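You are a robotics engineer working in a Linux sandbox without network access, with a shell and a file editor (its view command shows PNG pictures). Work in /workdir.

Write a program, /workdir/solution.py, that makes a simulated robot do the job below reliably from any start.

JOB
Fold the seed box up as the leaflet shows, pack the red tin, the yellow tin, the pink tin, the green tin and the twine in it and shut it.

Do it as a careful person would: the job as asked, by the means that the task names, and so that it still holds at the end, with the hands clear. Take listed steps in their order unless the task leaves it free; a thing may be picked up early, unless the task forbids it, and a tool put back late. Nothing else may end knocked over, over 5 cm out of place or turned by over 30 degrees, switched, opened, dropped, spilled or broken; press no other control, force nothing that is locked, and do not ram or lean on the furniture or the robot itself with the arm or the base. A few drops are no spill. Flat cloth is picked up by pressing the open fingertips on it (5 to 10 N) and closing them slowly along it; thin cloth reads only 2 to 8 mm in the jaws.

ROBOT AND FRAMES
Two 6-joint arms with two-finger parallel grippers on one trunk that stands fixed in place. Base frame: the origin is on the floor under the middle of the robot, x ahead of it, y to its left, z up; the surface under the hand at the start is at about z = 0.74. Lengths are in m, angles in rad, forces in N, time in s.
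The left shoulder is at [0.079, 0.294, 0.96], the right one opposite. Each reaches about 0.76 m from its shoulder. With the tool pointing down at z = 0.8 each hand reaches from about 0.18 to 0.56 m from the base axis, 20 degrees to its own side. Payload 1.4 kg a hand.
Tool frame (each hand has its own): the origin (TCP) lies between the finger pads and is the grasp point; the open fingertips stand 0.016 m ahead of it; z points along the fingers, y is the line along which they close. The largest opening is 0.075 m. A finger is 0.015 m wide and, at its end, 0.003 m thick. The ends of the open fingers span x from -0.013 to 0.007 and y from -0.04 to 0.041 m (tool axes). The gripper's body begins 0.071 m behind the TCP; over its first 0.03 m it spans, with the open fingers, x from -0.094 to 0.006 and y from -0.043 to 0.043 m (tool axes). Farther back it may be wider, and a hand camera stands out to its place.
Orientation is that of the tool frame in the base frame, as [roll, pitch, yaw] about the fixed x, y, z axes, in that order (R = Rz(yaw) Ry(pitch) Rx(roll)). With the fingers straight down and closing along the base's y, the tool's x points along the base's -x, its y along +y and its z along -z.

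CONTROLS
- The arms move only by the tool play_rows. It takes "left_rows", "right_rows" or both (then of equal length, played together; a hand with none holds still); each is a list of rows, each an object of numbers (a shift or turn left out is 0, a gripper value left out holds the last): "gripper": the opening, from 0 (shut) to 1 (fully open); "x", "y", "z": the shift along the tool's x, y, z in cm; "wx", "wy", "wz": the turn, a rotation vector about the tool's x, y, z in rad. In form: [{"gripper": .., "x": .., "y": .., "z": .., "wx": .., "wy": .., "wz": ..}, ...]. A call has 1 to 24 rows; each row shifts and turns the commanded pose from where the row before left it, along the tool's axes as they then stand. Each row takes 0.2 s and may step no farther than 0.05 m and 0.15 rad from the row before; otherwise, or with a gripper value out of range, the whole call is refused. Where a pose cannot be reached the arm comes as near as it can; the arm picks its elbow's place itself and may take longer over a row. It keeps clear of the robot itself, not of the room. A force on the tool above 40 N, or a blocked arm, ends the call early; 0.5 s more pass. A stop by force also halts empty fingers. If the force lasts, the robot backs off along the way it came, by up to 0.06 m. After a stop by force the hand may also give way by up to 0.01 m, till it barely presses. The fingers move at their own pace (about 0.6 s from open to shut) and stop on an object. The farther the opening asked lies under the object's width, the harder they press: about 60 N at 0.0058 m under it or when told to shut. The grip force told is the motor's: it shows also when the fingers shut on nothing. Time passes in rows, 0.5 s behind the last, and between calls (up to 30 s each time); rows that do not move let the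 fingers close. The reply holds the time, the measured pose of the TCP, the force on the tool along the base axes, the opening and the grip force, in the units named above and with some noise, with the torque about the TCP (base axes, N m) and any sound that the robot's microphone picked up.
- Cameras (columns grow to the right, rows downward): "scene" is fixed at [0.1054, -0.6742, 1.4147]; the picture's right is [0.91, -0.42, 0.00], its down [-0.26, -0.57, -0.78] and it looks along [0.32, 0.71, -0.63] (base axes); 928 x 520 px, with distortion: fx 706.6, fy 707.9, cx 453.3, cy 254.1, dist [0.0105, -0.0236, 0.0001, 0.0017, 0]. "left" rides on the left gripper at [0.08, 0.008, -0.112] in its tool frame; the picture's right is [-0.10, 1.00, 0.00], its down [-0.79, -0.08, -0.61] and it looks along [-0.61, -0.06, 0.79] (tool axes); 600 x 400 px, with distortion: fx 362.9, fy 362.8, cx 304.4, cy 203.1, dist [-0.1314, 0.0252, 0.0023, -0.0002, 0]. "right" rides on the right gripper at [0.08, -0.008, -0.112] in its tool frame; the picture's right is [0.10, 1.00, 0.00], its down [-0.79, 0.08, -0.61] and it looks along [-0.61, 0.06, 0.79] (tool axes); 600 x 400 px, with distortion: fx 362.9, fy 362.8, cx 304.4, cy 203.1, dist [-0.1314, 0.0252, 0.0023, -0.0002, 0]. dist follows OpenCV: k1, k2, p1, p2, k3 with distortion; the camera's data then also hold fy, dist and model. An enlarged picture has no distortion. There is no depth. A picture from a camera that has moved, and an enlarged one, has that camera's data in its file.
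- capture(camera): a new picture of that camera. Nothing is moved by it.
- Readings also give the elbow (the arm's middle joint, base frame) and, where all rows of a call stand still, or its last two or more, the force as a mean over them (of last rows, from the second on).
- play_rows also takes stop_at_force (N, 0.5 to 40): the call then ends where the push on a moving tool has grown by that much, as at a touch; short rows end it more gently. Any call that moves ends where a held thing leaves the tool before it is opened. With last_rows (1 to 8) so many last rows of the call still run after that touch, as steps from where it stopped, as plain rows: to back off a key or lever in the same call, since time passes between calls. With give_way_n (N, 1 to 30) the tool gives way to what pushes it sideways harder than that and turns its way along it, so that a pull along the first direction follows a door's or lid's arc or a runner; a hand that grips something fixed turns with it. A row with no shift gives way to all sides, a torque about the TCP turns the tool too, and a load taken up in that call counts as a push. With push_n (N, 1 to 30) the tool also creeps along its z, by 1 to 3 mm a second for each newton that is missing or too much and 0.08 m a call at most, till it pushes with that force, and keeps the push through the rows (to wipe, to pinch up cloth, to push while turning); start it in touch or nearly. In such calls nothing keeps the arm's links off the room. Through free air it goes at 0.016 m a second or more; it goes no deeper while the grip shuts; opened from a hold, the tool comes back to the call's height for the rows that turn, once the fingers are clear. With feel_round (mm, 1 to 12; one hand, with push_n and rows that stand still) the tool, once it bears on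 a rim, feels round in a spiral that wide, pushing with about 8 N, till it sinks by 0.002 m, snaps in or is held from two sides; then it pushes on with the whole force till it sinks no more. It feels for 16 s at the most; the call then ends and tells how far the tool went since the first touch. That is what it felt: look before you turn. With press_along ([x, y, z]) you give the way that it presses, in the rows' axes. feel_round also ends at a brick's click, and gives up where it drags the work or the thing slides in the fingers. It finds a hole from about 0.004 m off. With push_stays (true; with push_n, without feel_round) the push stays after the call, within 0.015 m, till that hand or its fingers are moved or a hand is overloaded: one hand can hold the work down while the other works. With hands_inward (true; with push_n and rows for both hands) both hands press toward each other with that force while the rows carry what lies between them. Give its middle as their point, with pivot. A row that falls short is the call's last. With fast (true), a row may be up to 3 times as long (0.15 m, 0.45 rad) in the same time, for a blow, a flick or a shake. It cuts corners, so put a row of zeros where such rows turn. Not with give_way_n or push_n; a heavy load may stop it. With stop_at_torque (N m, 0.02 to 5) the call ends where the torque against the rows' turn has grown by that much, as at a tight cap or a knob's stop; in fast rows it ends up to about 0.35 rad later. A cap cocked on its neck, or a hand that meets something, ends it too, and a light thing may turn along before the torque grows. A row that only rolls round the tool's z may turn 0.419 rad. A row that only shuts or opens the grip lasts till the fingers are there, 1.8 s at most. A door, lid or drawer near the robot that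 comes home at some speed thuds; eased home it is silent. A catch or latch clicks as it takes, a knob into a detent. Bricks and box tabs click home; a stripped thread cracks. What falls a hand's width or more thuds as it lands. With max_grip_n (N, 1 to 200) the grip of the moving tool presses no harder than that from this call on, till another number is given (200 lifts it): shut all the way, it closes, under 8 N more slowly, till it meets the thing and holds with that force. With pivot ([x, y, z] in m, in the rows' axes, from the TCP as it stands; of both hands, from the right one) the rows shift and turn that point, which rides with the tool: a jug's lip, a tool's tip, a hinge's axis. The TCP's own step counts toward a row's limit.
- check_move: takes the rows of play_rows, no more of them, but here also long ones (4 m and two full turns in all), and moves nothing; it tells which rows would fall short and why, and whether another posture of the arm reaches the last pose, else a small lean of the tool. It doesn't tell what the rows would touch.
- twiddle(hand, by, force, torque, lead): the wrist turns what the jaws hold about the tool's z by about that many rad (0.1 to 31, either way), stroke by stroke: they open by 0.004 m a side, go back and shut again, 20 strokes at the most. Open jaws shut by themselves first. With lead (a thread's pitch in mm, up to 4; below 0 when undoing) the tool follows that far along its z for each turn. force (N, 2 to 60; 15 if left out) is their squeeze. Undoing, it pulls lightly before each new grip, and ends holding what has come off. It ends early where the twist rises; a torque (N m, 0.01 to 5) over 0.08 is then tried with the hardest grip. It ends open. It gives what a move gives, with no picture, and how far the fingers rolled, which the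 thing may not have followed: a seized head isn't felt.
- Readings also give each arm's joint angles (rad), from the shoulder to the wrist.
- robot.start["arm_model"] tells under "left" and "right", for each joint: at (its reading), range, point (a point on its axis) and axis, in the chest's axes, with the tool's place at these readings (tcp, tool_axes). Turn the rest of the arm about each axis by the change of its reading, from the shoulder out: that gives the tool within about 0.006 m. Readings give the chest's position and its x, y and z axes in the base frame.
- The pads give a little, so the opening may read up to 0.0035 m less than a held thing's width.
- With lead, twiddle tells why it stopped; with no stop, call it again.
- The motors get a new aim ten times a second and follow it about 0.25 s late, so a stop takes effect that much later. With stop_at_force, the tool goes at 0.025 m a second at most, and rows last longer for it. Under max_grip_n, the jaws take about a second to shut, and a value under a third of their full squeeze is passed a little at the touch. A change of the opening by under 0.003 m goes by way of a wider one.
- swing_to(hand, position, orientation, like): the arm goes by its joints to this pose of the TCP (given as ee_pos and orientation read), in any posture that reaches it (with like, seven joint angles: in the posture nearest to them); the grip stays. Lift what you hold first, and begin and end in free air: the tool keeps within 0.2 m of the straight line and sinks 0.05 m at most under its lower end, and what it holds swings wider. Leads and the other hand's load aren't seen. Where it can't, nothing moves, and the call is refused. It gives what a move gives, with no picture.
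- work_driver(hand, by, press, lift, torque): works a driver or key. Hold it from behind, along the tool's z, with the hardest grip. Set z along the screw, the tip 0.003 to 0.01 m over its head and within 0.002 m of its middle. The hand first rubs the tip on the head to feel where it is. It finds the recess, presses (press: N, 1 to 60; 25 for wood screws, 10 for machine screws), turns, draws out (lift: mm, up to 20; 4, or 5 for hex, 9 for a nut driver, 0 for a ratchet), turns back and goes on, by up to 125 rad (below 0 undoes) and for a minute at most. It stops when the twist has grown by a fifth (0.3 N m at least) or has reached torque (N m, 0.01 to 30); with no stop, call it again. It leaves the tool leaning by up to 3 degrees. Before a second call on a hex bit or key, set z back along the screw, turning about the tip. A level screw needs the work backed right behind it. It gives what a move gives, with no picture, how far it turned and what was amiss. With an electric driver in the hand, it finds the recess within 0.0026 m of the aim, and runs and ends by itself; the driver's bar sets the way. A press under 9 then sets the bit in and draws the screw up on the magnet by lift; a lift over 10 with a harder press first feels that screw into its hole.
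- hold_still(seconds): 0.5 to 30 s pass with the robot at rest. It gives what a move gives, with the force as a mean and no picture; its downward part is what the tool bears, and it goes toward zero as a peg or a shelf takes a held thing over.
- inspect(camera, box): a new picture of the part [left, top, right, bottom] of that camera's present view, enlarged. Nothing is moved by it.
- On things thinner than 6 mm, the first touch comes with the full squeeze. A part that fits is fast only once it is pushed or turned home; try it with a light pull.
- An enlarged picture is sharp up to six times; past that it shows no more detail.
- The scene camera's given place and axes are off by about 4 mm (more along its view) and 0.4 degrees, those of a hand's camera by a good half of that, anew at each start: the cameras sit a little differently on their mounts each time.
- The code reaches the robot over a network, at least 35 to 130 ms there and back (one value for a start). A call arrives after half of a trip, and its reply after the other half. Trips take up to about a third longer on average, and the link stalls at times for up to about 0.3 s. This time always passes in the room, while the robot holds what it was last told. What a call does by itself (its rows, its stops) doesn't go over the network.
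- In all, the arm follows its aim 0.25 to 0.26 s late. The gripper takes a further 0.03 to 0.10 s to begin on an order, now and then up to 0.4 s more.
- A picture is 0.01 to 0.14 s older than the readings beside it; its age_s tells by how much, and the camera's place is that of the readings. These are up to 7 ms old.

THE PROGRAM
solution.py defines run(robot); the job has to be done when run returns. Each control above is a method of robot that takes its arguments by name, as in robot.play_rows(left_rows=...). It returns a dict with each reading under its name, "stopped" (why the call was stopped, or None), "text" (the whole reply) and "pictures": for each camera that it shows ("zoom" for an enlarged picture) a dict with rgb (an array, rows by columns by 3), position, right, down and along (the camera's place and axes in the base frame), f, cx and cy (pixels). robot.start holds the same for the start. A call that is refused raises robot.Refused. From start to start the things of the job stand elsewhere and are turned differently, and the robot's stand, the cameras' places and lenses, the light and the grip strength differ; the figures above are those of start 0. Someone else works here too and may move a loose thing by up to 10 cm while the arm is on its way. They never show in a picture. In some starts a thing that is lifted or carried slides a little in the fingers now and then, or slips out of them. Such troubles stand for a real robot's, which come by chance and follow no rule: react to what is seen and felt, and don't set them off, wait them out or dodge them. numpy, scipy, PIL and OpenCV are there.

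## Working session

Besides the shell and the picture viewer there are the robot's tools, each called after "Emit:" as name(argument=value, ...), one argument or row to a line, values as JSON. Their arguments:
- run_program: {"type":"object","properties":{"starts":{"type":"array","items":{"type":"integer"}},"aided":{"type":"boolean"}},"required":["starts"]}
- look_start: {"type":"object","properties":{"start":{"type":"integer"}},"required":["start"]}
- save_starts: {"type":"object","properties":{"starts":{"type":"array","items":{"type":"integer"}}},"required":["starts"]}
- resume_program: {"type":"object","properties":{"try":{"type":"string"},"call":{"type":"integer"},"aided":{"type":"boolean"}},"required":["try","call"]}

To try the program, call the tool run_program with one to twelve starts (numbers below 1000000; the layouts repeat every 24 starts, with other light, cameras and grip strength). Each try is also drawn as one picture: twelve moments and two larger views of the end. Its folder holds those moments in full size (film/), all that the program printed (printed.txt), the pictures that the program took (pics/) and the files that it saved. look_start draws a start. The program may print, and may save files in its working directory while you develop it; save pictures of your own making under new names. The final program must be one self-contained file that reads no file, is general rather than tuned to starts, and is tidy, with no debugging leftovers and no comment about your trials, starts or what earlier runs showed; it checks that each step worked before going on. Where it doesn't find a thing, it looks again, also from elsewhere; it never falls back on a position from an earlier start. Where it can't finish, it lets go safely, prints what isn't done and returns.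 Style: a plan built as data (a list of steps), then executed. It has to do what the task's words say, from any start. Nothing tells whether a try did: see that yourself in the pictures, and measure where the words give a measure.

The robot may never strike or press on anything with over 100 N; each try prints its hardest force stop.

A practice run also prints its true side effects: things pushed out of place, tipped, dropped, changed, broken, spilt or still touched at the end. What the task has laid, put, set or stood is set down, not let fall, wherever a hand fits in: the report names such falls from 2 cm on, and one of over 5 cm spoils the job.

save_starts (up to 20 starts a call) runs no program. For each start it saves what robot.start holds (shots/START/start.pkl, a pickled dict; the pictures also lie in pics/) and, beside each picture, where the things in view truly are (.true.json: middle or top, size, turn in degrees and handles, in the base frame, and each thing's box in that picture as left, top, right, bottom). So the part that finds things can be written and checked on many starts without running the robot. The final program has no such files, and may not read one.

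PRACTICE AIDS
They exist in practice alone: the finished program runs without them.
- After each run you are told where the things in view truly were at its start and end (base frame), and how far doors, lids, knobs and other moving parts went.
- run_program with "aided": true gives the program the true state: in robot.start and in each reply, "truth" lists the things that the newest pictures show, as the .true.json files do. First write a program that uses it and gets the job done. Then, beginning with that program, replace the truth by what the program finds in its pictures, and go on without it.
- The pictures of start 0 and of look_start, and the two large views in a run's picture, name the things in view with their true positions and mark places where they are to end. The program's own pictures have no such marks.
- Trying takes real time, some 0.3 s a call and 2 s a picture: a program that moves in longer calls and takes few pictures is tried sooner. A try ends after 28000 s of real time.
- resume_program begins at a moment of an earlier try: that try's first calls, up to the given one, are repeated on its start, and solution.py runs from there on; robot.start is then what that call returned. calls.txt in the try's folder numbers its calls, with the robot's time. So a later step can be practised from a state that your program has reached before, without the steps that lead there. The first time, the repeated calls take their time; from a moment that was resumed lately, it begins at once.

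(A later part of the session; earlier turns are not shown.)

```bash
cd /workdir; cp -r dev /tmp/dev_ctx12a; cat dev/sm; W=190 dev/sm 063 24 25 26 27 28 29 30 31 32 33 34 35
```

```text
#!/bin/bash
# sm RUN starts...: time per step and troubles
r=$1; shift; for s in "$@"; do echo -n "## $s: "; grep -E "^(==|--|TROUBLE|GIVEN|DONE)" /workdir/runs/${r}_start$s/log.txt | sed -E 's/hand out of reach, approached as far as the arm can: row [0-9]+//; s/; the commanded pose is now the measured one//' | cut -c1-${W:-190} | awk '/^==/{n=$2; t=$0; next} /^--/{printf "%s:%d ", n, $5-p; p=$5; next} /^TROUBLE/{print "\n   (" n ") " substr($0,9); next} {printf "%s", $0}'; echo; done
## 24: 0:104 1:81 2:31 3:84 4:49 5:42 6:47 7:45 8:151 
   (9) [<1874 in roll>, <1898 in seat>, <1511 in move>] stopped in row 3 (left hand): the force on the tool passed its limit at 45 N (the readings are from after the stop) | box 370 146 -10
9:151 
   (10) [<1908 in wing>, <1679 in raise_panel>, <1603 in lift_edge>] right  (row 4: the arm would meet the robot's body; short by 0.005 m and 0.0 rad) | 
10:129 11:28 
   (12) [<1908 in wing>, <1679 in raise_panel>, <1614 in lift_edge>] stopped in row 4 (right hand): the arm was blocked (hand on something outside) | box 380 146 -1 FW=13
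12:117 13:121 14:32 15:34 16:36 17:33 18:31 19:115 DONE
## 25: 0:98 1:74 2:30 3:84 4:43 5:44 6:47 7:46 8:134 9:60 10:91 11:1 
   (12) [<1908 in wing>, <1679 in raise_panel>, <1614 in lift_edge>] stopped in row 4 (right hand): the arm was blocked (hand on something outside) | box 367 252 0 FW=12
12:104 
   (13) [<1930 in flap>, <1511 in move>, <445 in move>] a pose is out of the right arm's reach | 

   (13) [<1913 in flap>, <1660 in get_at>, <1570 in arrange>] the hands cannot get at the box where it lies | 

   (13) [<1913 in flap>, <1660 in get_at>, <1570 in arrange>] the hands cannot get at the box where it lies | 

   (13) [<1913 in flap>, <1660 in get_at>, <1570 in arrange>] the hands cannot get at the box where it lies | 

   (13) [<1913 in flap>, <1660 in get_at>, <1570 in arrange>] the hands cannot get at the box where it lies | 

   (13) [<1913 in flap>, <1660 in get_at>, <1570 in arrange>] the hands cannot get at the box where it lies | 
GIVEN UP
## 26: 0:107 1:83 2:31 3:109 4:50 5:50 6:51 7:49 8:108 9:56 10:91 11:25 12:76 13:171 14:35 15:30 16:35 17:37 18:30 19:118 DONE
## 27: 0:106 
   (1) [<1761 in side>, <1681 in raise_panel>, <1508 in look>] the box has shifted | 

   (1) [<1711 in recover>, <1729 in place>, <1756 in drag>] the box has shifted | 

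   (1) [<1711 in recover>, <1729 in place>, <1756 in drag>] the box has shifted | 

   (1) [<1711 in recover>, <1729 in place>, <1756 in drag>] the box has shifted | 

   (1) [<1711 in recover>, <1729 in place>, <1756 in drag>] the box has shifted | 

   (1) [<1711 in recover>, <1729 in place>, <1756 in drag>] the box has shifted | 

   (1) [<1711 in recover>, <1729 in place>, <1756 in drag>] the box has shifted | 

   (1) [<1711 in recover>, <1729 in place>, <1756 in drag>] the box has shifted | 

   (1) [<1711 in recover>, <1729 in place>, <1756 in drag>] the box has shifted | 

   (1) [<1711 in recover>, <1729 in place>, <1756 in drag>] the box has shifted | 

   (1) [<1711 in recover>, <1729 in place>, <1756 in drag>] the box has shifted | 

   (1) [<1711 in recover>, <1729 in place>, <1756 in drag>] the box has shifted | 
GIVEN UP
## 28: 0:102 1:77 2:25 3:93 4:44 5:49 6:48 7:48 
   (8) [<1808 in front>] the front wall does not lift | 
8:356 9:56 10:86 11:28 
   (12) [<1908 in wing>, <1679 in raise_panel>, <1614 in lift_edge>] stopped in row 4 (right hand): the arm was blocked (hand on something outside) | box 373 244 0 FW=15
12:106 13:114 14:32 15:25 16:29 17:29 18:36 
   (19) [<2075 in shut>, <2097 in swing_lid>, <1508 in look>] the box has shifted | 

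   (19) [<2075 in shut>, <2097 in swing_lid>, <1508 in look>] the box has shifted | 

   (19) [<2065 in shut>, <1570 in arrange>] the hands cannot get at the box where it lies | 

   (19) [<2065 in shut>, <1570 in arrange>] the hands cannot get at the box where it lies | 

   (19) [<2065 in shut>, <1570 in arrange>] the hands cannot get at the box where it lies | 

   (19) [<1711 in recover>, <1729 in place>, <1756 in drag>] the box has shifted | 

   (19) [<2076 in shut>, <2113 in tuck_flap>, <1511 in move>] a pose is out of the left arm's reach | 

   (19) [<2075 in shut>, <2099 in swing_lid>] the lid has sprung back | 
GIVEN UP
## 29: 0:105 1:81 2:32 3:94 4:48 5:50 6:46 7:48 8:99 9:57 10:118 11:25 12:77 13:143 14:33 15:29 16:35 17:29 18:26 19:109 DONE
## 30: 0:101 1:85 2:33 3:84 4:46 5:44 6:47 7:46 8:195 9:64 10:99 11:30 12:182 13:124 14:34 15:44 16:33 17:25 18:27 19:123 DONE
## 31: 0:105 1:83 2:29 3:85 4:48 5:54 
   (6) [<1794 in ear>] the far back ear does not stay in | 

   (6) [<1794 in ear>] the far back ear does not stay in | 
6:214 7:46 
   (8) [<1808 in front>] the front wall does not lift | 
8:434 
   (9) [<1867 in roll>] the inner wall does not go over the ears | 

   (9) [<1867 in roll>] the inner wall does not go over the ears | 

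   (9) [<1867 in roll>] the inner wall does not go over the ears | 

   (9) [<1867 in roll>] the inner wall does not go over the ears | 

   (9) [<1867 in roll>] the inner wall does not go over the ears | 

   (9) [<1867 in roll>] the inner wall does not go over the ears | 
GIVEN UP
## 32: 0:107 1:106 2:24 3:85 4:50 5:48 6:46 7:46 8:127 9:58 10:94 11:29 12:87 13:149 14:30 15:31 16:65 17:68 18:33 19:112 DONE
## 33: 0:108 
   (1) [<1761 in side>, <1679 in raise_panel>, <1603 in lift_edge>] stopped in row 2 (left hand): the force on the tool passed its limit at 40 N (the readings are from after the stop) | 
1:128 2:29 3:78 4:51 5:46 6:50 7:49 
   (8) [<1808 in front>] the front wall does not lift | 
8:355 
   (9) [<1867 in roll>] the inner wall does not go over the ears | 
9:143 10:83 11:1 
   (12) [<1908 in wing>, <1679 in raise_panel>, <1614 in lift_edge>] stopped in row 4 (right hand): the arm was blocked (hand on something outside) | box 399 236 -8 FW=14
12:116 13:88 
   (14) [<2056 in pack>, <2018 in carry>] the red tin has shifted | 
14:52 15:32 16:29 17:30 
   (18) [<2056 in pack>, <2018 in carry>] the twine has shifted | 
18:43 
   (19) [<2076 in shut>, <2128 in tuck_flap>] the flap does not go in | flap=64 lid=67 top=85

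   (19) [<2078 in shut>, <1508 in look>, <1234 in look>] the box has shifted | 

   (19) [<2075 in shut>, <2091 in swing_lid>, <1511 in move>] stopped in row 3 (right hand): the arm was blocked (hand on something outside) | box 379 228 -6 flap=73 lid=97

   (19) [<2078 in shut>, <1508 in look>, <1234 in look>] the box has shifted | 

   (19) [<2075 in shut>, <2097 in swing_lid>, <1508 in look>] the box has shifted | 

   (19) [<1709 in recover>, <1508 in look>, <1233 in look>] the box does not look as expected | 

   (19) [<2072 in shut>, <1508 in look>, <1234 in look>] the box has shifted | 

   (19) [<2065 in shut>, <1570 in arrange>] the hands cannot get at the box where it lies | 
GIVEN UP
## 34: 
   (0) [<1714 in survey>, <1287 in survey>] too few pictures show the flat box | box 392 126 -19
0:190 1:77 2:29 3:81 4:47 5:45 6:47 7:49 8:95 9:59 10:88 11:34 12:131 13:144 14:34 15:40 16:37 17:33 18:49 19:124 DONE
## 35: 0:102 1:133 2:29 3:79 4:45 5:46 6:48 7:45 
   (8) [<1808 in front>] the front wall does not lift | 
8:414 9:55 10:133 11:27 12:93 13:146 14:34 15:36 16:37 17:41 18:33 19:113 DONE
```

```bash
cd /workdir; head -c 26000 dev/job.py
```

```text
def cos_sin(degrees):
    return np.cos(np.radians(degrees)), np.sin(np.radians(degrees))


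def direction(degrees):
    return np.array(cos_sin(degrees))


def key_in(F, R, place, point=(0, 0, 16), push=(0, 0, 0), grip=None, **how):
    """The key that puts a point of the tool (mm) at a place (mm) of the frame F; R and push are in that frame too."""
    point = np.array(point) / 1000
    T = F @ pose(R, np.array(place) / 1000 - R @ point)
    return Key(T, None if grip is None else grip / 1000, F[:3, :3] @ push, point, **how)


def on_wall(F, s, flip, pitch, u, v, **how):
    """The key for fingers that straddle a raised side or ear from above, at these flat coordinates."""
    R = np.c_[[0, -s * flip, 0], [0, 0, flip], [-s, 0, 0]] @ ry(np.radians(pitch))
    return key_in(F, R, (s * u, v, 0), **how)


# What swings up with a crease: each panel, its length (mm) and its share in the bending.
STRIPS = {'front': (('front', 51.2, 1.0), ('top', 6.4, 0.45), ('inner', 49.8, 0.42)), 
          'back': (('back', 51.2, 1.0), ('lid', 143.2, 0.75), ('flap', 43.5, 0.2)),
          **{f'{end} {part}': ((f'{end} {part}', length, 1.0),) for end in ('far', 'near') for part, length in (('side', 51.5), ('wing', 42))}}
LID_HINGE = np.array([-153.2, 51.2])
# The finger's way behind the lid: angles of back wall and lid, distance from the hinge, opening and lean.
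LID_WAY = ((54, 28, 95, 30, 42), (51, 26, 60, 50, 48), (49, 24, 34, 52, 50), (62, 24, 28, 56, 50), (76, 24, 27, 56, 50), (88, 24, 29, 56, 50),
           (90, 30, 40, 62, 50), (90, 38, 51, 68, 47), (90, 47, 57, 75, 44), (90, 55, 58, 75, 42), (90, 60, 58, 75, 41), (90, 60, 58, 75, 41))


class Crease:
    """Keys for a hand that closes across a flat crease: x runs outward over the panel, z up (mm, degrees, N)."""

    def __init__(self, world, name, along, hand, flip, pitch):
        _, point, axis, _ = PANELS[name]
        self.local = pose(np.c_[np.cross(UP, axis), -axis, UP], point + np.abs(axis) * along / 1000)
        self.name, self.along, self.hand, self.flip, self.pitch = name, along, hand, flip, pitch
        self.overlap, self.skew = 12, 0.0
        self.panels, lengths, shares = zip(*STRIPS[name])
        self.lengths, self.shares, self.length = np.array(lengths), np.array(shares), sum(lengths)
        self.follow(world)

    def follow(self, world):
        self.frame = world.box @ self.local
        self.rest = np.array([world.fold[panel] for panel in self.panels])

    def finger(self, side, x, z, opening, lean, push, **how):
        R = ry(-np.radians(lean + self.skew)) @ attitude(-90 * self.flip, self.pitch)
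        point = (0.5 + np.clip(self.pitch, -5.5, 5.5), side * self.flip * opening / 2, 16)
        return key_in(self.frame, R, (x, 0, z), point, (push[0], 0, push[1]), **how)

    def outer(self, x, z, opening=75, lean=0, push=(0, 0), **how):
        return self.finger(1, x, z, opening, lean, push, **how)

    def middle(self, x, z, opening=75, lean=0, push=(0, 0), **how):
        return self.finger(0, x, z, opening, lean, push, **how)

    def inner(self, x, z, opening=75, lean=0, push=(0, 0), **how):
        return self.finger(-1, x, z, opening, lean, push, **how)

    def bent(self, angle):
        change = (angle - self.rest[0]) * self.shares
        return self.rest + np.r_[change[0], np.minimum(change[1:], 10)]

    def touch(self, angles, overlap=0.0):
        """Where a fingertip is that reaches this far past the edge; and the last panel's direction."""
        directions = np.array([cos_sin(a) for a in np.cumsum(angles)])
        c, s = directions[-1]
        return self.lengths @ directions + [1.5 * s, -1.5 * c] - overlap * (directions[-1] if c < 0 else np.array([0, 1])), c, s

    def height(self):
        return self.touch(self.rest)[0][1]

    def arc(self, angle, force, bite=4.5, **how):
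        """The outer pad presses square on the panel with this force; where it has little hold, it leans with the panel."""
        angles = self.bent(angle)
        (place, c, s), slope = self.touch(angles, self.overlap), angles.sum()
        lean = np.interp(slope, (self.rest.sum(), 35, 70), (-4, 10 if self.overlap < 6 else 0, 0)) if self.rest.sum() < 30 else 0
        along = np.interp(slope, (20, 60), (bite, 0)) * (force > 0) + 0.2 * force
        opening = np.interp(slope, (40, 70), (75, 35)) if len(angles) > 1 else 75
        return self.outer(*place, opening, lean, force * np.array([-s, c]) - along * np.array([c, s]), grip=opening, **how)

    def approach(self):
        (x, z), _, _ = self.touch(self.rest)
        return [self.outer(x + 12, z + 45), self.outer(x + 9, max(z - 14, -1.5), lean=-6), self.inner(self.length - 65, 1.5, lean=22)]

    def held(self, angle, slope, force=0, **how):
        """The jaws hold the last panel at this slope, with the others at their angle and pushed outward."""
        place = self.lengths[:-1].sum() * direction(angle) + (self.lengths[-1] - 18) * direction(slope)
        return self.middle(*place, 3, slope - 90, force * direction(angle - 90), **how)

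    def palm(self, force, sway=0, **how):
        """The hand, pitched along the rolled wall between its fingers, bears on that wall's top with its heel."""
        R = attitude(-90 * self.flip, -27)
        key = key_in(self.frame, R, (-3.2, 0, 17), push=(sway, 0, -force), **how)
        key.point = np.array([-0.094, 0, -0.071])
        return key

    def roll(self, slope, force, **how):
        """The inner fingertip bears down on the inner wall; past level, the outer pad backs the front wall."""
        top = np.interp(slope, (150, 200, 230, 270), (6, 12, 30, 90))
        place = self.touch((90, top, slope - 90 - top), 11)[0] + [np.interp(slope, (170, 200, 215, 245), (0, 9, 8, 0)), 0]
        lean = np.interp(slope, (200, 260), (-20, 0))
        opening = min(65, (1.5 - place[0]) / cos_sin(lean)[0] + np.interp(slope, (165, 235, 250), (25, 12, 0)))
        return self.inner(*place, opening, lean, (np.interp(slope, (150, 180, 230, 270), (-2, 0, 0, -4)), -force), grip=opening, **how)

    def behind_lid(self, back, lid, reach, opening=0, lean=35, push=(0, 0), off=2, **how):
        """At the back wall's crease: the inner fingertip is behind the lid, so far from its hinge."""
        place = 51.2 * direction(back) + reach * direction(back + lid) + (1.5 + off) * direction(back + lid - 90)
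        return self.inner(*place, opening, -lean, push, grip=opening, **how)

    def over_lid(self):
        return [self.behind_lid(*self.rest[:2], reach, 0, 30, off=off) for reach, off in ((200, 0), (175, 22), (130, 18))]

    def on_rim(self, height, force=0, **how):
        """At the front wall's crease: the shut fingers bear on that wall's top from outside."""
        return self.middle(-3 + 0.5 * height, 54 + height, 0, -42, (-0.3 * force, -force), grip=0, **how)

    def astride(self, slope, flap, gap=0, height=0, **how):
        """The inner fingertip is on the lid at this slope, and the outer one on the flap at this angle to it, or a gap away."""
        edge = LID_HINGE + [0, height] + 143.2 * direction(slope)
        on_lid = edge - 30 * direction(slope) + 1.5 * direction(slope + 90)
        x, z = edge + 31 * direction(slope - flap) + (1.5 + gap) * direction(slope - flap + 90) - on_lid
        return self.inner(*on_lid, np.hypot(x, z), np.degrees(np.arctan2(z, x)), grip=np.hypot(x, z), **how)

    def flush(self, slope, force=0, opening=36, lean=3, **how):
        """The inner fingertip presses on the lid till the outer one meets the front wall's top."""
        return self.inner(*LID_HINGE + [0, 1.5] + 113 * direction(slope), opening, lean, (0, -force), grip=opening, **how)

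    def fingertip(self, arm):
        return 1000 * apply(inverse(self.frame) @ arm.T, arm.point)[::2]

    def needed(self, arm):
        return (self.frame[:3, :3].T @ arm.needed())[::2]

    def felt(self, arm):
        """The panel's angle by the place of the outer fingertip, and the force with which that presses square on it."""
        tip = self.fingertip(arm)
        angle = min(np.arange(0.0, 180), key=lambda a: np.linalg.norm((self.touch(self.bent(a), self.overlap)[0] - tip) * [1, 0.5]))
        _, c, s = self.touch(self.bent(angle))
        return angle, self.needed(arm) @ [-s, c]


class Hold:
    """Shut fingers that pin a flat panel to the table."""

    def __init__(self, hand, spot, R):
        self.hand, self.spot, self.R, self.against = hand, spot, R, np.zeros(3)
        self.corner = min(((x, y, 16) for x in (-5, 6) for y in (-2, 2)), key=lambda c: R[2] @ c)

    def key(self, box, height, force=0, **how):
        back = -self.R[:, 2] * height * 0.5 * [1, 1, 0]
        return key_in(box, self.R, np.array([*self.spot, 1.5 + height]) + back, self.corner, force * (0.25 * self.against - UP), grip=0, **how)


# The outline of the blank with its far side up, and where fingertips go beyond it at the walls and at the lid.
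BLANK = [(u, v, CELL) for name, (*_, outline) in PANELS.items() if 'far' not in name or 'wing' in name
         for a, b in zip(outline, np.roll(outline, -1, 0)) for u, v in np.linspace(a, b, 6)]
RIMS = {'walls': np.array(BLANK + [(0, 0.21, CELL), (0.115, 0.135, CELL), (0.115, -0.135, CELL), (0, -0.34, CELL)]),
        'lid': np.array([p for p in BLANK if p[1] < 0.08] + [(0, 0.13, CELL), (0, -0.34, CELL), (0.16, -0.215, CELL)])}
LEANS = [rz(np.radians(bearing)) @ ry(np.radians(lean)) @ attitude(spin) for lean in (35, 20, 48) for bearing in range(0, 360, 30) for spin in range(0, 360, 90)]


CARRY = 60
CORNERS = [np.array([u, v, CARD / 2]) for u in (-0.055, 0.055) for v in (-0.032, 0.02)]
TIN_RIM = np.array([[0.018 * c, 0.018 * s, 0.004] for c, s in map(cos_sin, range(0, 360, 45))])
MIDDLE = np.array([0, -0.006, CARD / 2])


def grasp(foot, bearing, pitch, height=0, **how):
    """The key for fingers round a thing that stands at this foot, or so many mm above it."""
    return key_in(np.eye(4), attitude(bearing, pitch), 1000 * foot + [0, 0, 14 + height], (0, 0, 8), **how)


class Cramped(Trouble):
    """There is no stance for a piece of work."""


class Job:
    def __init__(self, robot):
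        self.robot, self.hands, self.world = robot, Hands(robot), World()
        self.router = Router(self.hands, self.world)
        self.eyes = Eyes(robot, self.hands, self.world, self.router)
        self.hold, self.work, self.touched, self.setbacks = None, 'walls', (), 0

    def look(self, hand, expected=None, back=True):
        self.eyes.look(hand, expected, back)

    def move(self, hand, *keys, **options):
        self.hands.move({hand: list(keys)}, **options)
        if DEV: rep(self, hand)

    def whim(self):
        """A cost by chance, so that a step that has gone wrong is tried in another way."""
        return 0.003 * self.setbacks * self.eyes.chance.random()

    def sweep(self, hand, keys):
        """How much room (m) a hand has along its keys, from its joints' ends and from the room; and what it sweeps."""
        arm, shapes, room = self.hands[hand], [], 1.0
        for key in keys:
            q, reach = arm.joints(key.T)
            if reach < 0.03:
                return -1.0, None
            shapes.append(balls(arm, q, OPEN if key.grip is None else key.grip))
            room = min(room, reach / 10, self.world.gap_to_room(shapes[-1]) + 0.005, gap_to_robot(balls(arm, q, OPEN, as_read=True)))
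        return room, tuple(np.concatenate(part) for part in zip(*shapes))

    def holds(self, hand, spots, states, leans):
        """The ways in which a hand can pin the box, with the room that each leaves, its cost and its shape."""
        arm, box, found = self.hands[hand], self.world.box, []
        frames = [self.world.frames(**state) for state in states]
        for (*spot, cost), (rank, R) in product(spots, enumerate(leans)):
            hold = Hold(hand, spot, R)
            q, reach = arm.joints(hold.key(box, 0).T)
            if reach > 0.05 and arm.joints(hold.key(box, 70).T)[1] > 0.03:
                shape = balls(arm, q, 0.0)
                room = min(reach / 10, self.world.gap_to_room(shape) + 0.005)
                if room > 0.008:
                    high = shape[0][:, 2] - shape[1] > TABLE + 0.022
                    room = min([room] + [self.world.gap_to_box((shape[0][high], shape[1][high]), f) + 0.005 for f in frames])
                    found.append((room, cost + self.whim() + 0.002 * rank / len(leans) + 0.025 * (1 - arm.share(q, -20 * UP, TIP, 0.0)), hold, shape))
        return [f for f in found if f[0] > 0.008]

    def arrange(self, options, spots, states, leans=LEANS):
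        """Of the options (cost, hand, keys, stance) the stance with most room, and the other hand's hold to go with it."""
        ranked = []
        for cost, hand, keys, stance in options:
            (room, swept), cost = self.sweep(hand, keys), cost + self.whim()
            if room > 0.003:
                ranked.append((min(room, 0.02) - cost, room, cost, hand, swept, stance))
        best, holds = (-1.0, None, None), {}
        for score, room, cost, hand, swept, stance in sorted(ranked, key=lambda r: -r[0]):
            if score <= best[0]:
                break
            if not spots:
                return stance, None
            if hand not in holds:
                holds[hand] = self.holds(other_hand(hand), spots, states, leans)
            for hold_room, hold_cost, hold, shape in sorted(holds[hand], key=lambda h: h[1]):
                least = min(room, hold_room, 0.02)
                if least - cost - hold_cost > best[0]:
                    arm, first = self.hands[hold.hand], tuple(part[:len(shape[1])] for part in swept)
                    least = min(least, gap_between_arms(shape, swept))
                    if least > 0.002:
                        least = min(least, gap_between_arms(balls(arm, arm.joints(hold.key(self.world.box, 70).T)[0], 0.0), first))
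                    if least > 0.002 and least - cost - hold_cost > best[0]:
                        best = (least - cost - hold_cost, stance, hold)
        if best[1] is None:
            raise Cramped('the hands cannot get at the box where it lies')
        if DEV: print('arrange', round(best[0], 4), best[1] if isinstance(best[1], tuple) else [vars(best[1])[k] for k in ('hand', 'along', 'flip', 'pitch')], best[2].spot)
        return best[1:]

    def open_to(self, hand, opening):
        arm = self.hands[hand]
        if abs(arm.width - opening / 1000) > 0.004:
            self.hands.move({hand: [Key(arm.goal, opening / 1000, rest=3)]}, max_grip_n=200)

    def descend(self, hand, key, *before):
        """Comes down to a key, slowly at the end and with the joints' friction worked off just above it."""
        def above(height, speed):
            return Key(pose(key.T[:3, :3], key.T[:3, 3] + height * UP), key.grip, point=key.point, speed=speed)
        self.hands.move({hand: [*before, above(0.02, 0.12), above(0.006, 0.04)]})
        self.hands.settle([hand])
        self.move(hand, above(0, 0.015))

    def pin(self, hold, force):
        box, hand = self.world.box, hold.hand
        self.hands.move({hand: [hold.key(box, 20, speed=0.1), hold.key(box, 6, speed=0.04)]}, max_grip_n=200)
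        self.hands.settle([hand], within=0.002, tries=2)
        self.move(hand, hold.key(box, 0, speed=0.015), hold.key(box, 0, 3, rest=1), hold.key(box, 0, force / 2), hold.key(box, 0, force, rest=1))
        self.hold = hold, box

    def unpin(self):
        if self.hold:
            hold, box = self.hold
            self.hands.move({hold.hand: [hold.key(box, 0, 8), hold.key(box, 0, rest=1), hold.key(box, 70, speed=0.08)]})
            self.hold = None

    def lift_edge(self, crease, strength):
        """Pinches the panel's edge, with the inner finger on the card before the crease, and rolls the hand inward."""
        hand, arm, length, press = crease.hand, self.hands[crease.hand], crease.length, strength * np.array([-6, -16])
        self.engage(crease)
        for _ in range(3):
            self.move(hand, crease.middle(length - 37.5, 0, 75, -2, press, rest=2))
            miss = np.degrees(np.arcsin(crease.flip * arm.T[2, 1])) + 2 - crease.skew
            crease.skew = np.clip(crease.skew + miss, -6, 6)
            if DEV: print('level', round(miss, 1))
            if abs(miss) < 1:
                break
        self.move(hand, crease.middle(length - 36, 0, 72, -2, press, grip=0, rest=2), max_grip_n=7 * strength)
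        for leans, squeeze in (((-2, 0), 10), ((2, 4), 13), ((12, 22), 13)):
            opening = arm.width * 1000 + 1
            self.move(hand, *[crease.inner(length - opening, 1.5, opening, lean, press, speed=0.1) for lean in leans], max_grip_n=squeeze * strength, loose=True)
        x, opening = length - opening, arm.width * 1000
        self.move(hand, crease.inner(x, 1.5, opening, 8, press * [0, 0.4], grip=opening, speed=0.1), loose=True)
        self.move(hand, crease.inner(x, 1.5, 75, 4, (0, -2), grip=75, rest=2), crease.outer(length + 12, 45, speed=0.1), max_grip_n=200)
        panel = crease.panels[-1]
        self.look(hand, {panel: 8})
        self.world.fold[panel] = max(self.world.fold[panel], 5)
        crease.follow(self.world)

    def engage(self, crease, depth=10):
        """Brings the outer pad against the panel's edge, with the fingertip on the table where that edge is low."""
        (x, z), _, _ = crease.touch(crease.rest)
        height, press = (-1.5, -4.5) if z < depth + 2 else (z - depth, 0)
        crease.overlap = z - height
        self.descend(crease.hand, crease.outer(x + 9, height, lean=-6, grip=75), crease.outer(x + 12, z + 30))
        self.move(crease.hand, crease.outer(x + 9, height, lean=-6, push=(0, 2.2 * press), rest=int(press < 0)),
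                  crease.outer(x, height, lean=-6, push=(-2, press), speed=0.03), crease.outer(x, height, lean=-6, push=(press - 2, press), rest=int(press < 0)))

    def bend(self, crease, peak, strength):
        """Pushes a panel over toward the peak angle, step by step, with as much force as it turns out to need."""
        hand, angle, force, pace = crease.hand, crease.rest[0], 1.5 * strength, 19 if len(crease.rest) == 1 else 14
        bite = min(np.clip(-0.85 * self.hands[other_hand(hand)].needed()[2] - 6.5, 4.5, 8.5), 3 + 6 * strength)
        self.engage(crease)
        if angle < 20:
            self.move(hand, *[crease.arc(angle + a, f * strength, bite, speed=0.045) for a, f in ((0.5, 0.5), (4, 1.5), (12, 3.5), (24, 5))])
            angle, force = angle + 22, 5 * strength
        for _ in range(18):
            if angle > peak - 3:
                break
            self.move(hand, crease.arc(min(angle + pace, peak + 6), force, 0.8 * bite, speed=0.06))
            before, (angle, needed) = angle, crease.felt(self.hands[hand])
            stalled = angle < before + 3
            if stalled and force > 10 * strength:
                break
            force = np.clip(max(needed, stalled * (force + strength)), 0, 10.5 * strength)
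        self.wait(8 if angle > 100 else 2)
        back = max(angle - 65, 0.35 * angle)
        x, z = crease.touch(crease.bent(back))[0]
        self.move(hand, *[crease.arc(a, 0, speed=0.08) for a in np.linspace(angle, back, 5)[1:]], crease.outer(x + 10, z + 35, grip=75, speed=0.1))

    def creases(self, name, alongs, pitches=(0, 15, -15, 30, -30), flips=(1, -1)):
        return [(abs(along - alongs[0]) * 4e-5 + abs(pitch) * 3e-4, Crease(self.world, name, along, hand, flip, pitch))
                for along, hand, flip, pitch in product(alongs, HANDS, flips, pitches)]

    def get_at(self, creases, keys, spots, states, force=20):
        """Chooses among the ways to work at a crease, brings that hand to its first key, and pins the box with the other."""
        crease, hold = self.arrange([(cost, c.hand, keys(c), c) for cost, c in creases], spots, states)
        self.touched, hold.against = [name for name in crease.panels if name != 'top'], crease.local[:3, 0]
        self.open_to(hold.hand, 0)
        self.open_to(crease.hand, 75)
        self.router.go(**{hold.hand: hold.key(self.world.box, 70).T, crease.hand: keys(crease)[0].T})
        self.look(crease.hand)
        self.pin(hold, force)
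        return crease

    def raise_panel(self, name, alongs, spots, peak, enough):
        crease = self.get_at(self.creases(name, alongs), lambda c: c.approach() + [c.arc(a, 0) for a in (45, 90, peak + 5)],
                             spots, [{name: 90}])
        for attempt in range(6):
            crease.follow(self.world)
            if crease.rest[0] > enough:
                break
            if attempt > 2 and not 7 <= crease.rest[0] < 50:
                raise Trouble(f'the {name} does not come up')
            if crease.rest[0] < 7:
                self.lift_edge(crease, 1 + 0.05 * attempt)
            self.bend(crease, peak, 1.0)
            self.look(crease.hand, {name: enough})
        else:
            raise Trouble(f'the {name} does not stay up')
        self.unpin()

    def wait(self, seconds):
        self.hands.take(self.robot.hold_still(seconds=seconds))

    def withdraw(self):
        """Lets go of the card and lifts both hands clear of it, the one that pins it last."""
        order, self.hold = sorted(HANDS, key=lambda hand: self.hands[hand].width < 0.0015), None
        for hand, arm in zip(order, map(self.hands.arm.get, order)):
            if arm.tip[2] < TABLE + 0.1:
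                grip = min(arm.width + 0.02, OPEN) if arm.width > 0.0015 else None
                with suppress(Trouble):
                    self.hands.move({hand: [Key(arm.T, grip, push=arm.push / 2), Key(arm.T, rest=2)]}, max_grip_n=200)
                inward, away = ((SHOULDER[hand] - arm.tip) * [1, 1, 0], unit(arm.tip - self.hands[other_hand(hand)].tip) * [1, 1, 0])
                for shift in (0 * UP, 0.05 * inward, 0.1 * inward, 0.03 * away, [0.03, 0, 0]):
                    with suppress(Trouble):
                        self.hands.move({hand: [Key(pose(arm.T[:3, :3], arm.T[:3, 3] + (TABLE + 0.1 - arm.tip[2]) * UP + shift), speed=0.08)]})
                        break

    def recover(self):
        """Takes the hands off, finds out how the box now lies, and slides it back if it has strayed."""
        self.withdraw()
        if self.world.goods:
            self.router.go(right=None, left=None)
            with suppress(Moved):
                self.look('left', {name: self.world.fold[name] for name in self.touched}, back=False)
            if self.world.fold['far side'] > 45 and not self.world.shut():
                self.place(self.work, 0.004 if self.setbacks < 2 else 0.001)

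    def survey(self):
        self.eyes.survey()

    def place(self, work, gain=0.002):
        """Slides the box to where there is room round its walls or its lid, near the middle of both arms' reach.

        After repeated setbacks that middle is drawn by chance, so that the arms come at the box in other postures."""
        def merit(box):
            room = min(self.world.to_clutter(apply(box, RIMS[work])).min(), 0.009)
            return room - np.abs(np.r_[box[:2, 3], yaw_of(box)] - ideal) @ [0.3, 0.02, 0.03]
        self.work, ideal = work, [0.375, 0.085, 0] + (self.setbacks > 1) * self.eyes.chance.uniform([-0.01, -0.03, -0.1], [0.01, 0.1, 0.2])
        places = product(np.arange(0.345, 0.4, 0.005), np.arange(0, 0.33, 0.01), np.radians(np.arange(-15, 16, 3)))
        goal = max((box_frame(*place) for place in places), key=merit)
        if DEV: print('place', (1000 * goal[:2, 3]).round(), np.degrees(yaw_of(goal)).round(), 'room', round(1000 * self.world.to_clutter(apply(goal, RIMS[work])).min()), 'gain', round(1000 * (merit(goal) - merit(self.world.box)), 1))
        if merit(goal) > merit(self.world.box) + gain:
            with suppress(Cramped):
                self.drag(goal)

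    def drag(self, goal):
        """Slides the box to another place by its raised far side."""
        start, self.touched = self.world.box, ['far side']

        def key(box, stance, height=0, **how):
            _, flip, pitch, lean, along = stance
            return on_wall(panel_frames(box, {'far side': np.radians(lean)})['far side'], 1, flip, pitch, 126 + height, along, **how)
        options, lid = [], {name: F for name, F in self.world.frames().items() if name in ('lid', 'flap', 'far wing')}
        for stance in product(HANDS, (1, -1), (0, 15, -15, 30, -30), (self.world.fold['far side'], 90), (0, 35)):
            keys, arm = [key(box, stance, height, grip=40) for box in (start, goal) for height in (0, 55)], self.hands[stance[0]]
            if min(self.world.gap_to_box(balls(arm, arm.joints(k.T)[0], 0.04), lid) for k in keys[:2]) > 0.008:
                options.append((abs(stance[2]) * 2e-4 + (stance[3] + stance[4]) * 1e-4, stance[0], keys, stance))
        stance, _ = self.arrange(options, [], [])
        hand = stance[0]
        self.open_to(hand, 40)
        self.router.go(**{hand: key(start, stance, 55).T, other_hand(hand): None})
        self.look(hand)
        start = self.world.box
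        self.move(hand, key(start, stance, 25, speed=0.1), key(start, stance, speed=0.06))
        self.hands.settle([hand], within=0.002, tries=2)
        self.move(hand, key(start, stance, grip=0, rest=5), max_grip_n=30)
        self.move(hand, key(goal, stance, speed=0.07))
        self.hands.settle([hand], within=0.002, tries=2)
        self.world.box = goal
        self.move(hand, key(goal, stance, grip=40, rest=2), key(goal, stance, 55, speed=0.1), max_grip_n=200)
        self.look(hand, {'far side': self.world.fold['far side']}, back=False)

    def side(self, name):
        sign = 1 if name == 'far side' else -1
        spots = [(sign * u, v, abs(u - 30) * 2e-5 + abs(v) * 5e-5) for u in (-20, 10, 40, 65) for v in (-100, -50, -30, 30, 50, 100)]
        self.raise_panel(name, (0, 25, -25), spots, 135, 70)

    def ear(self, name):
        """Grips an ear from above and twists it in, well past square."""
        side = PANELS[name][
```

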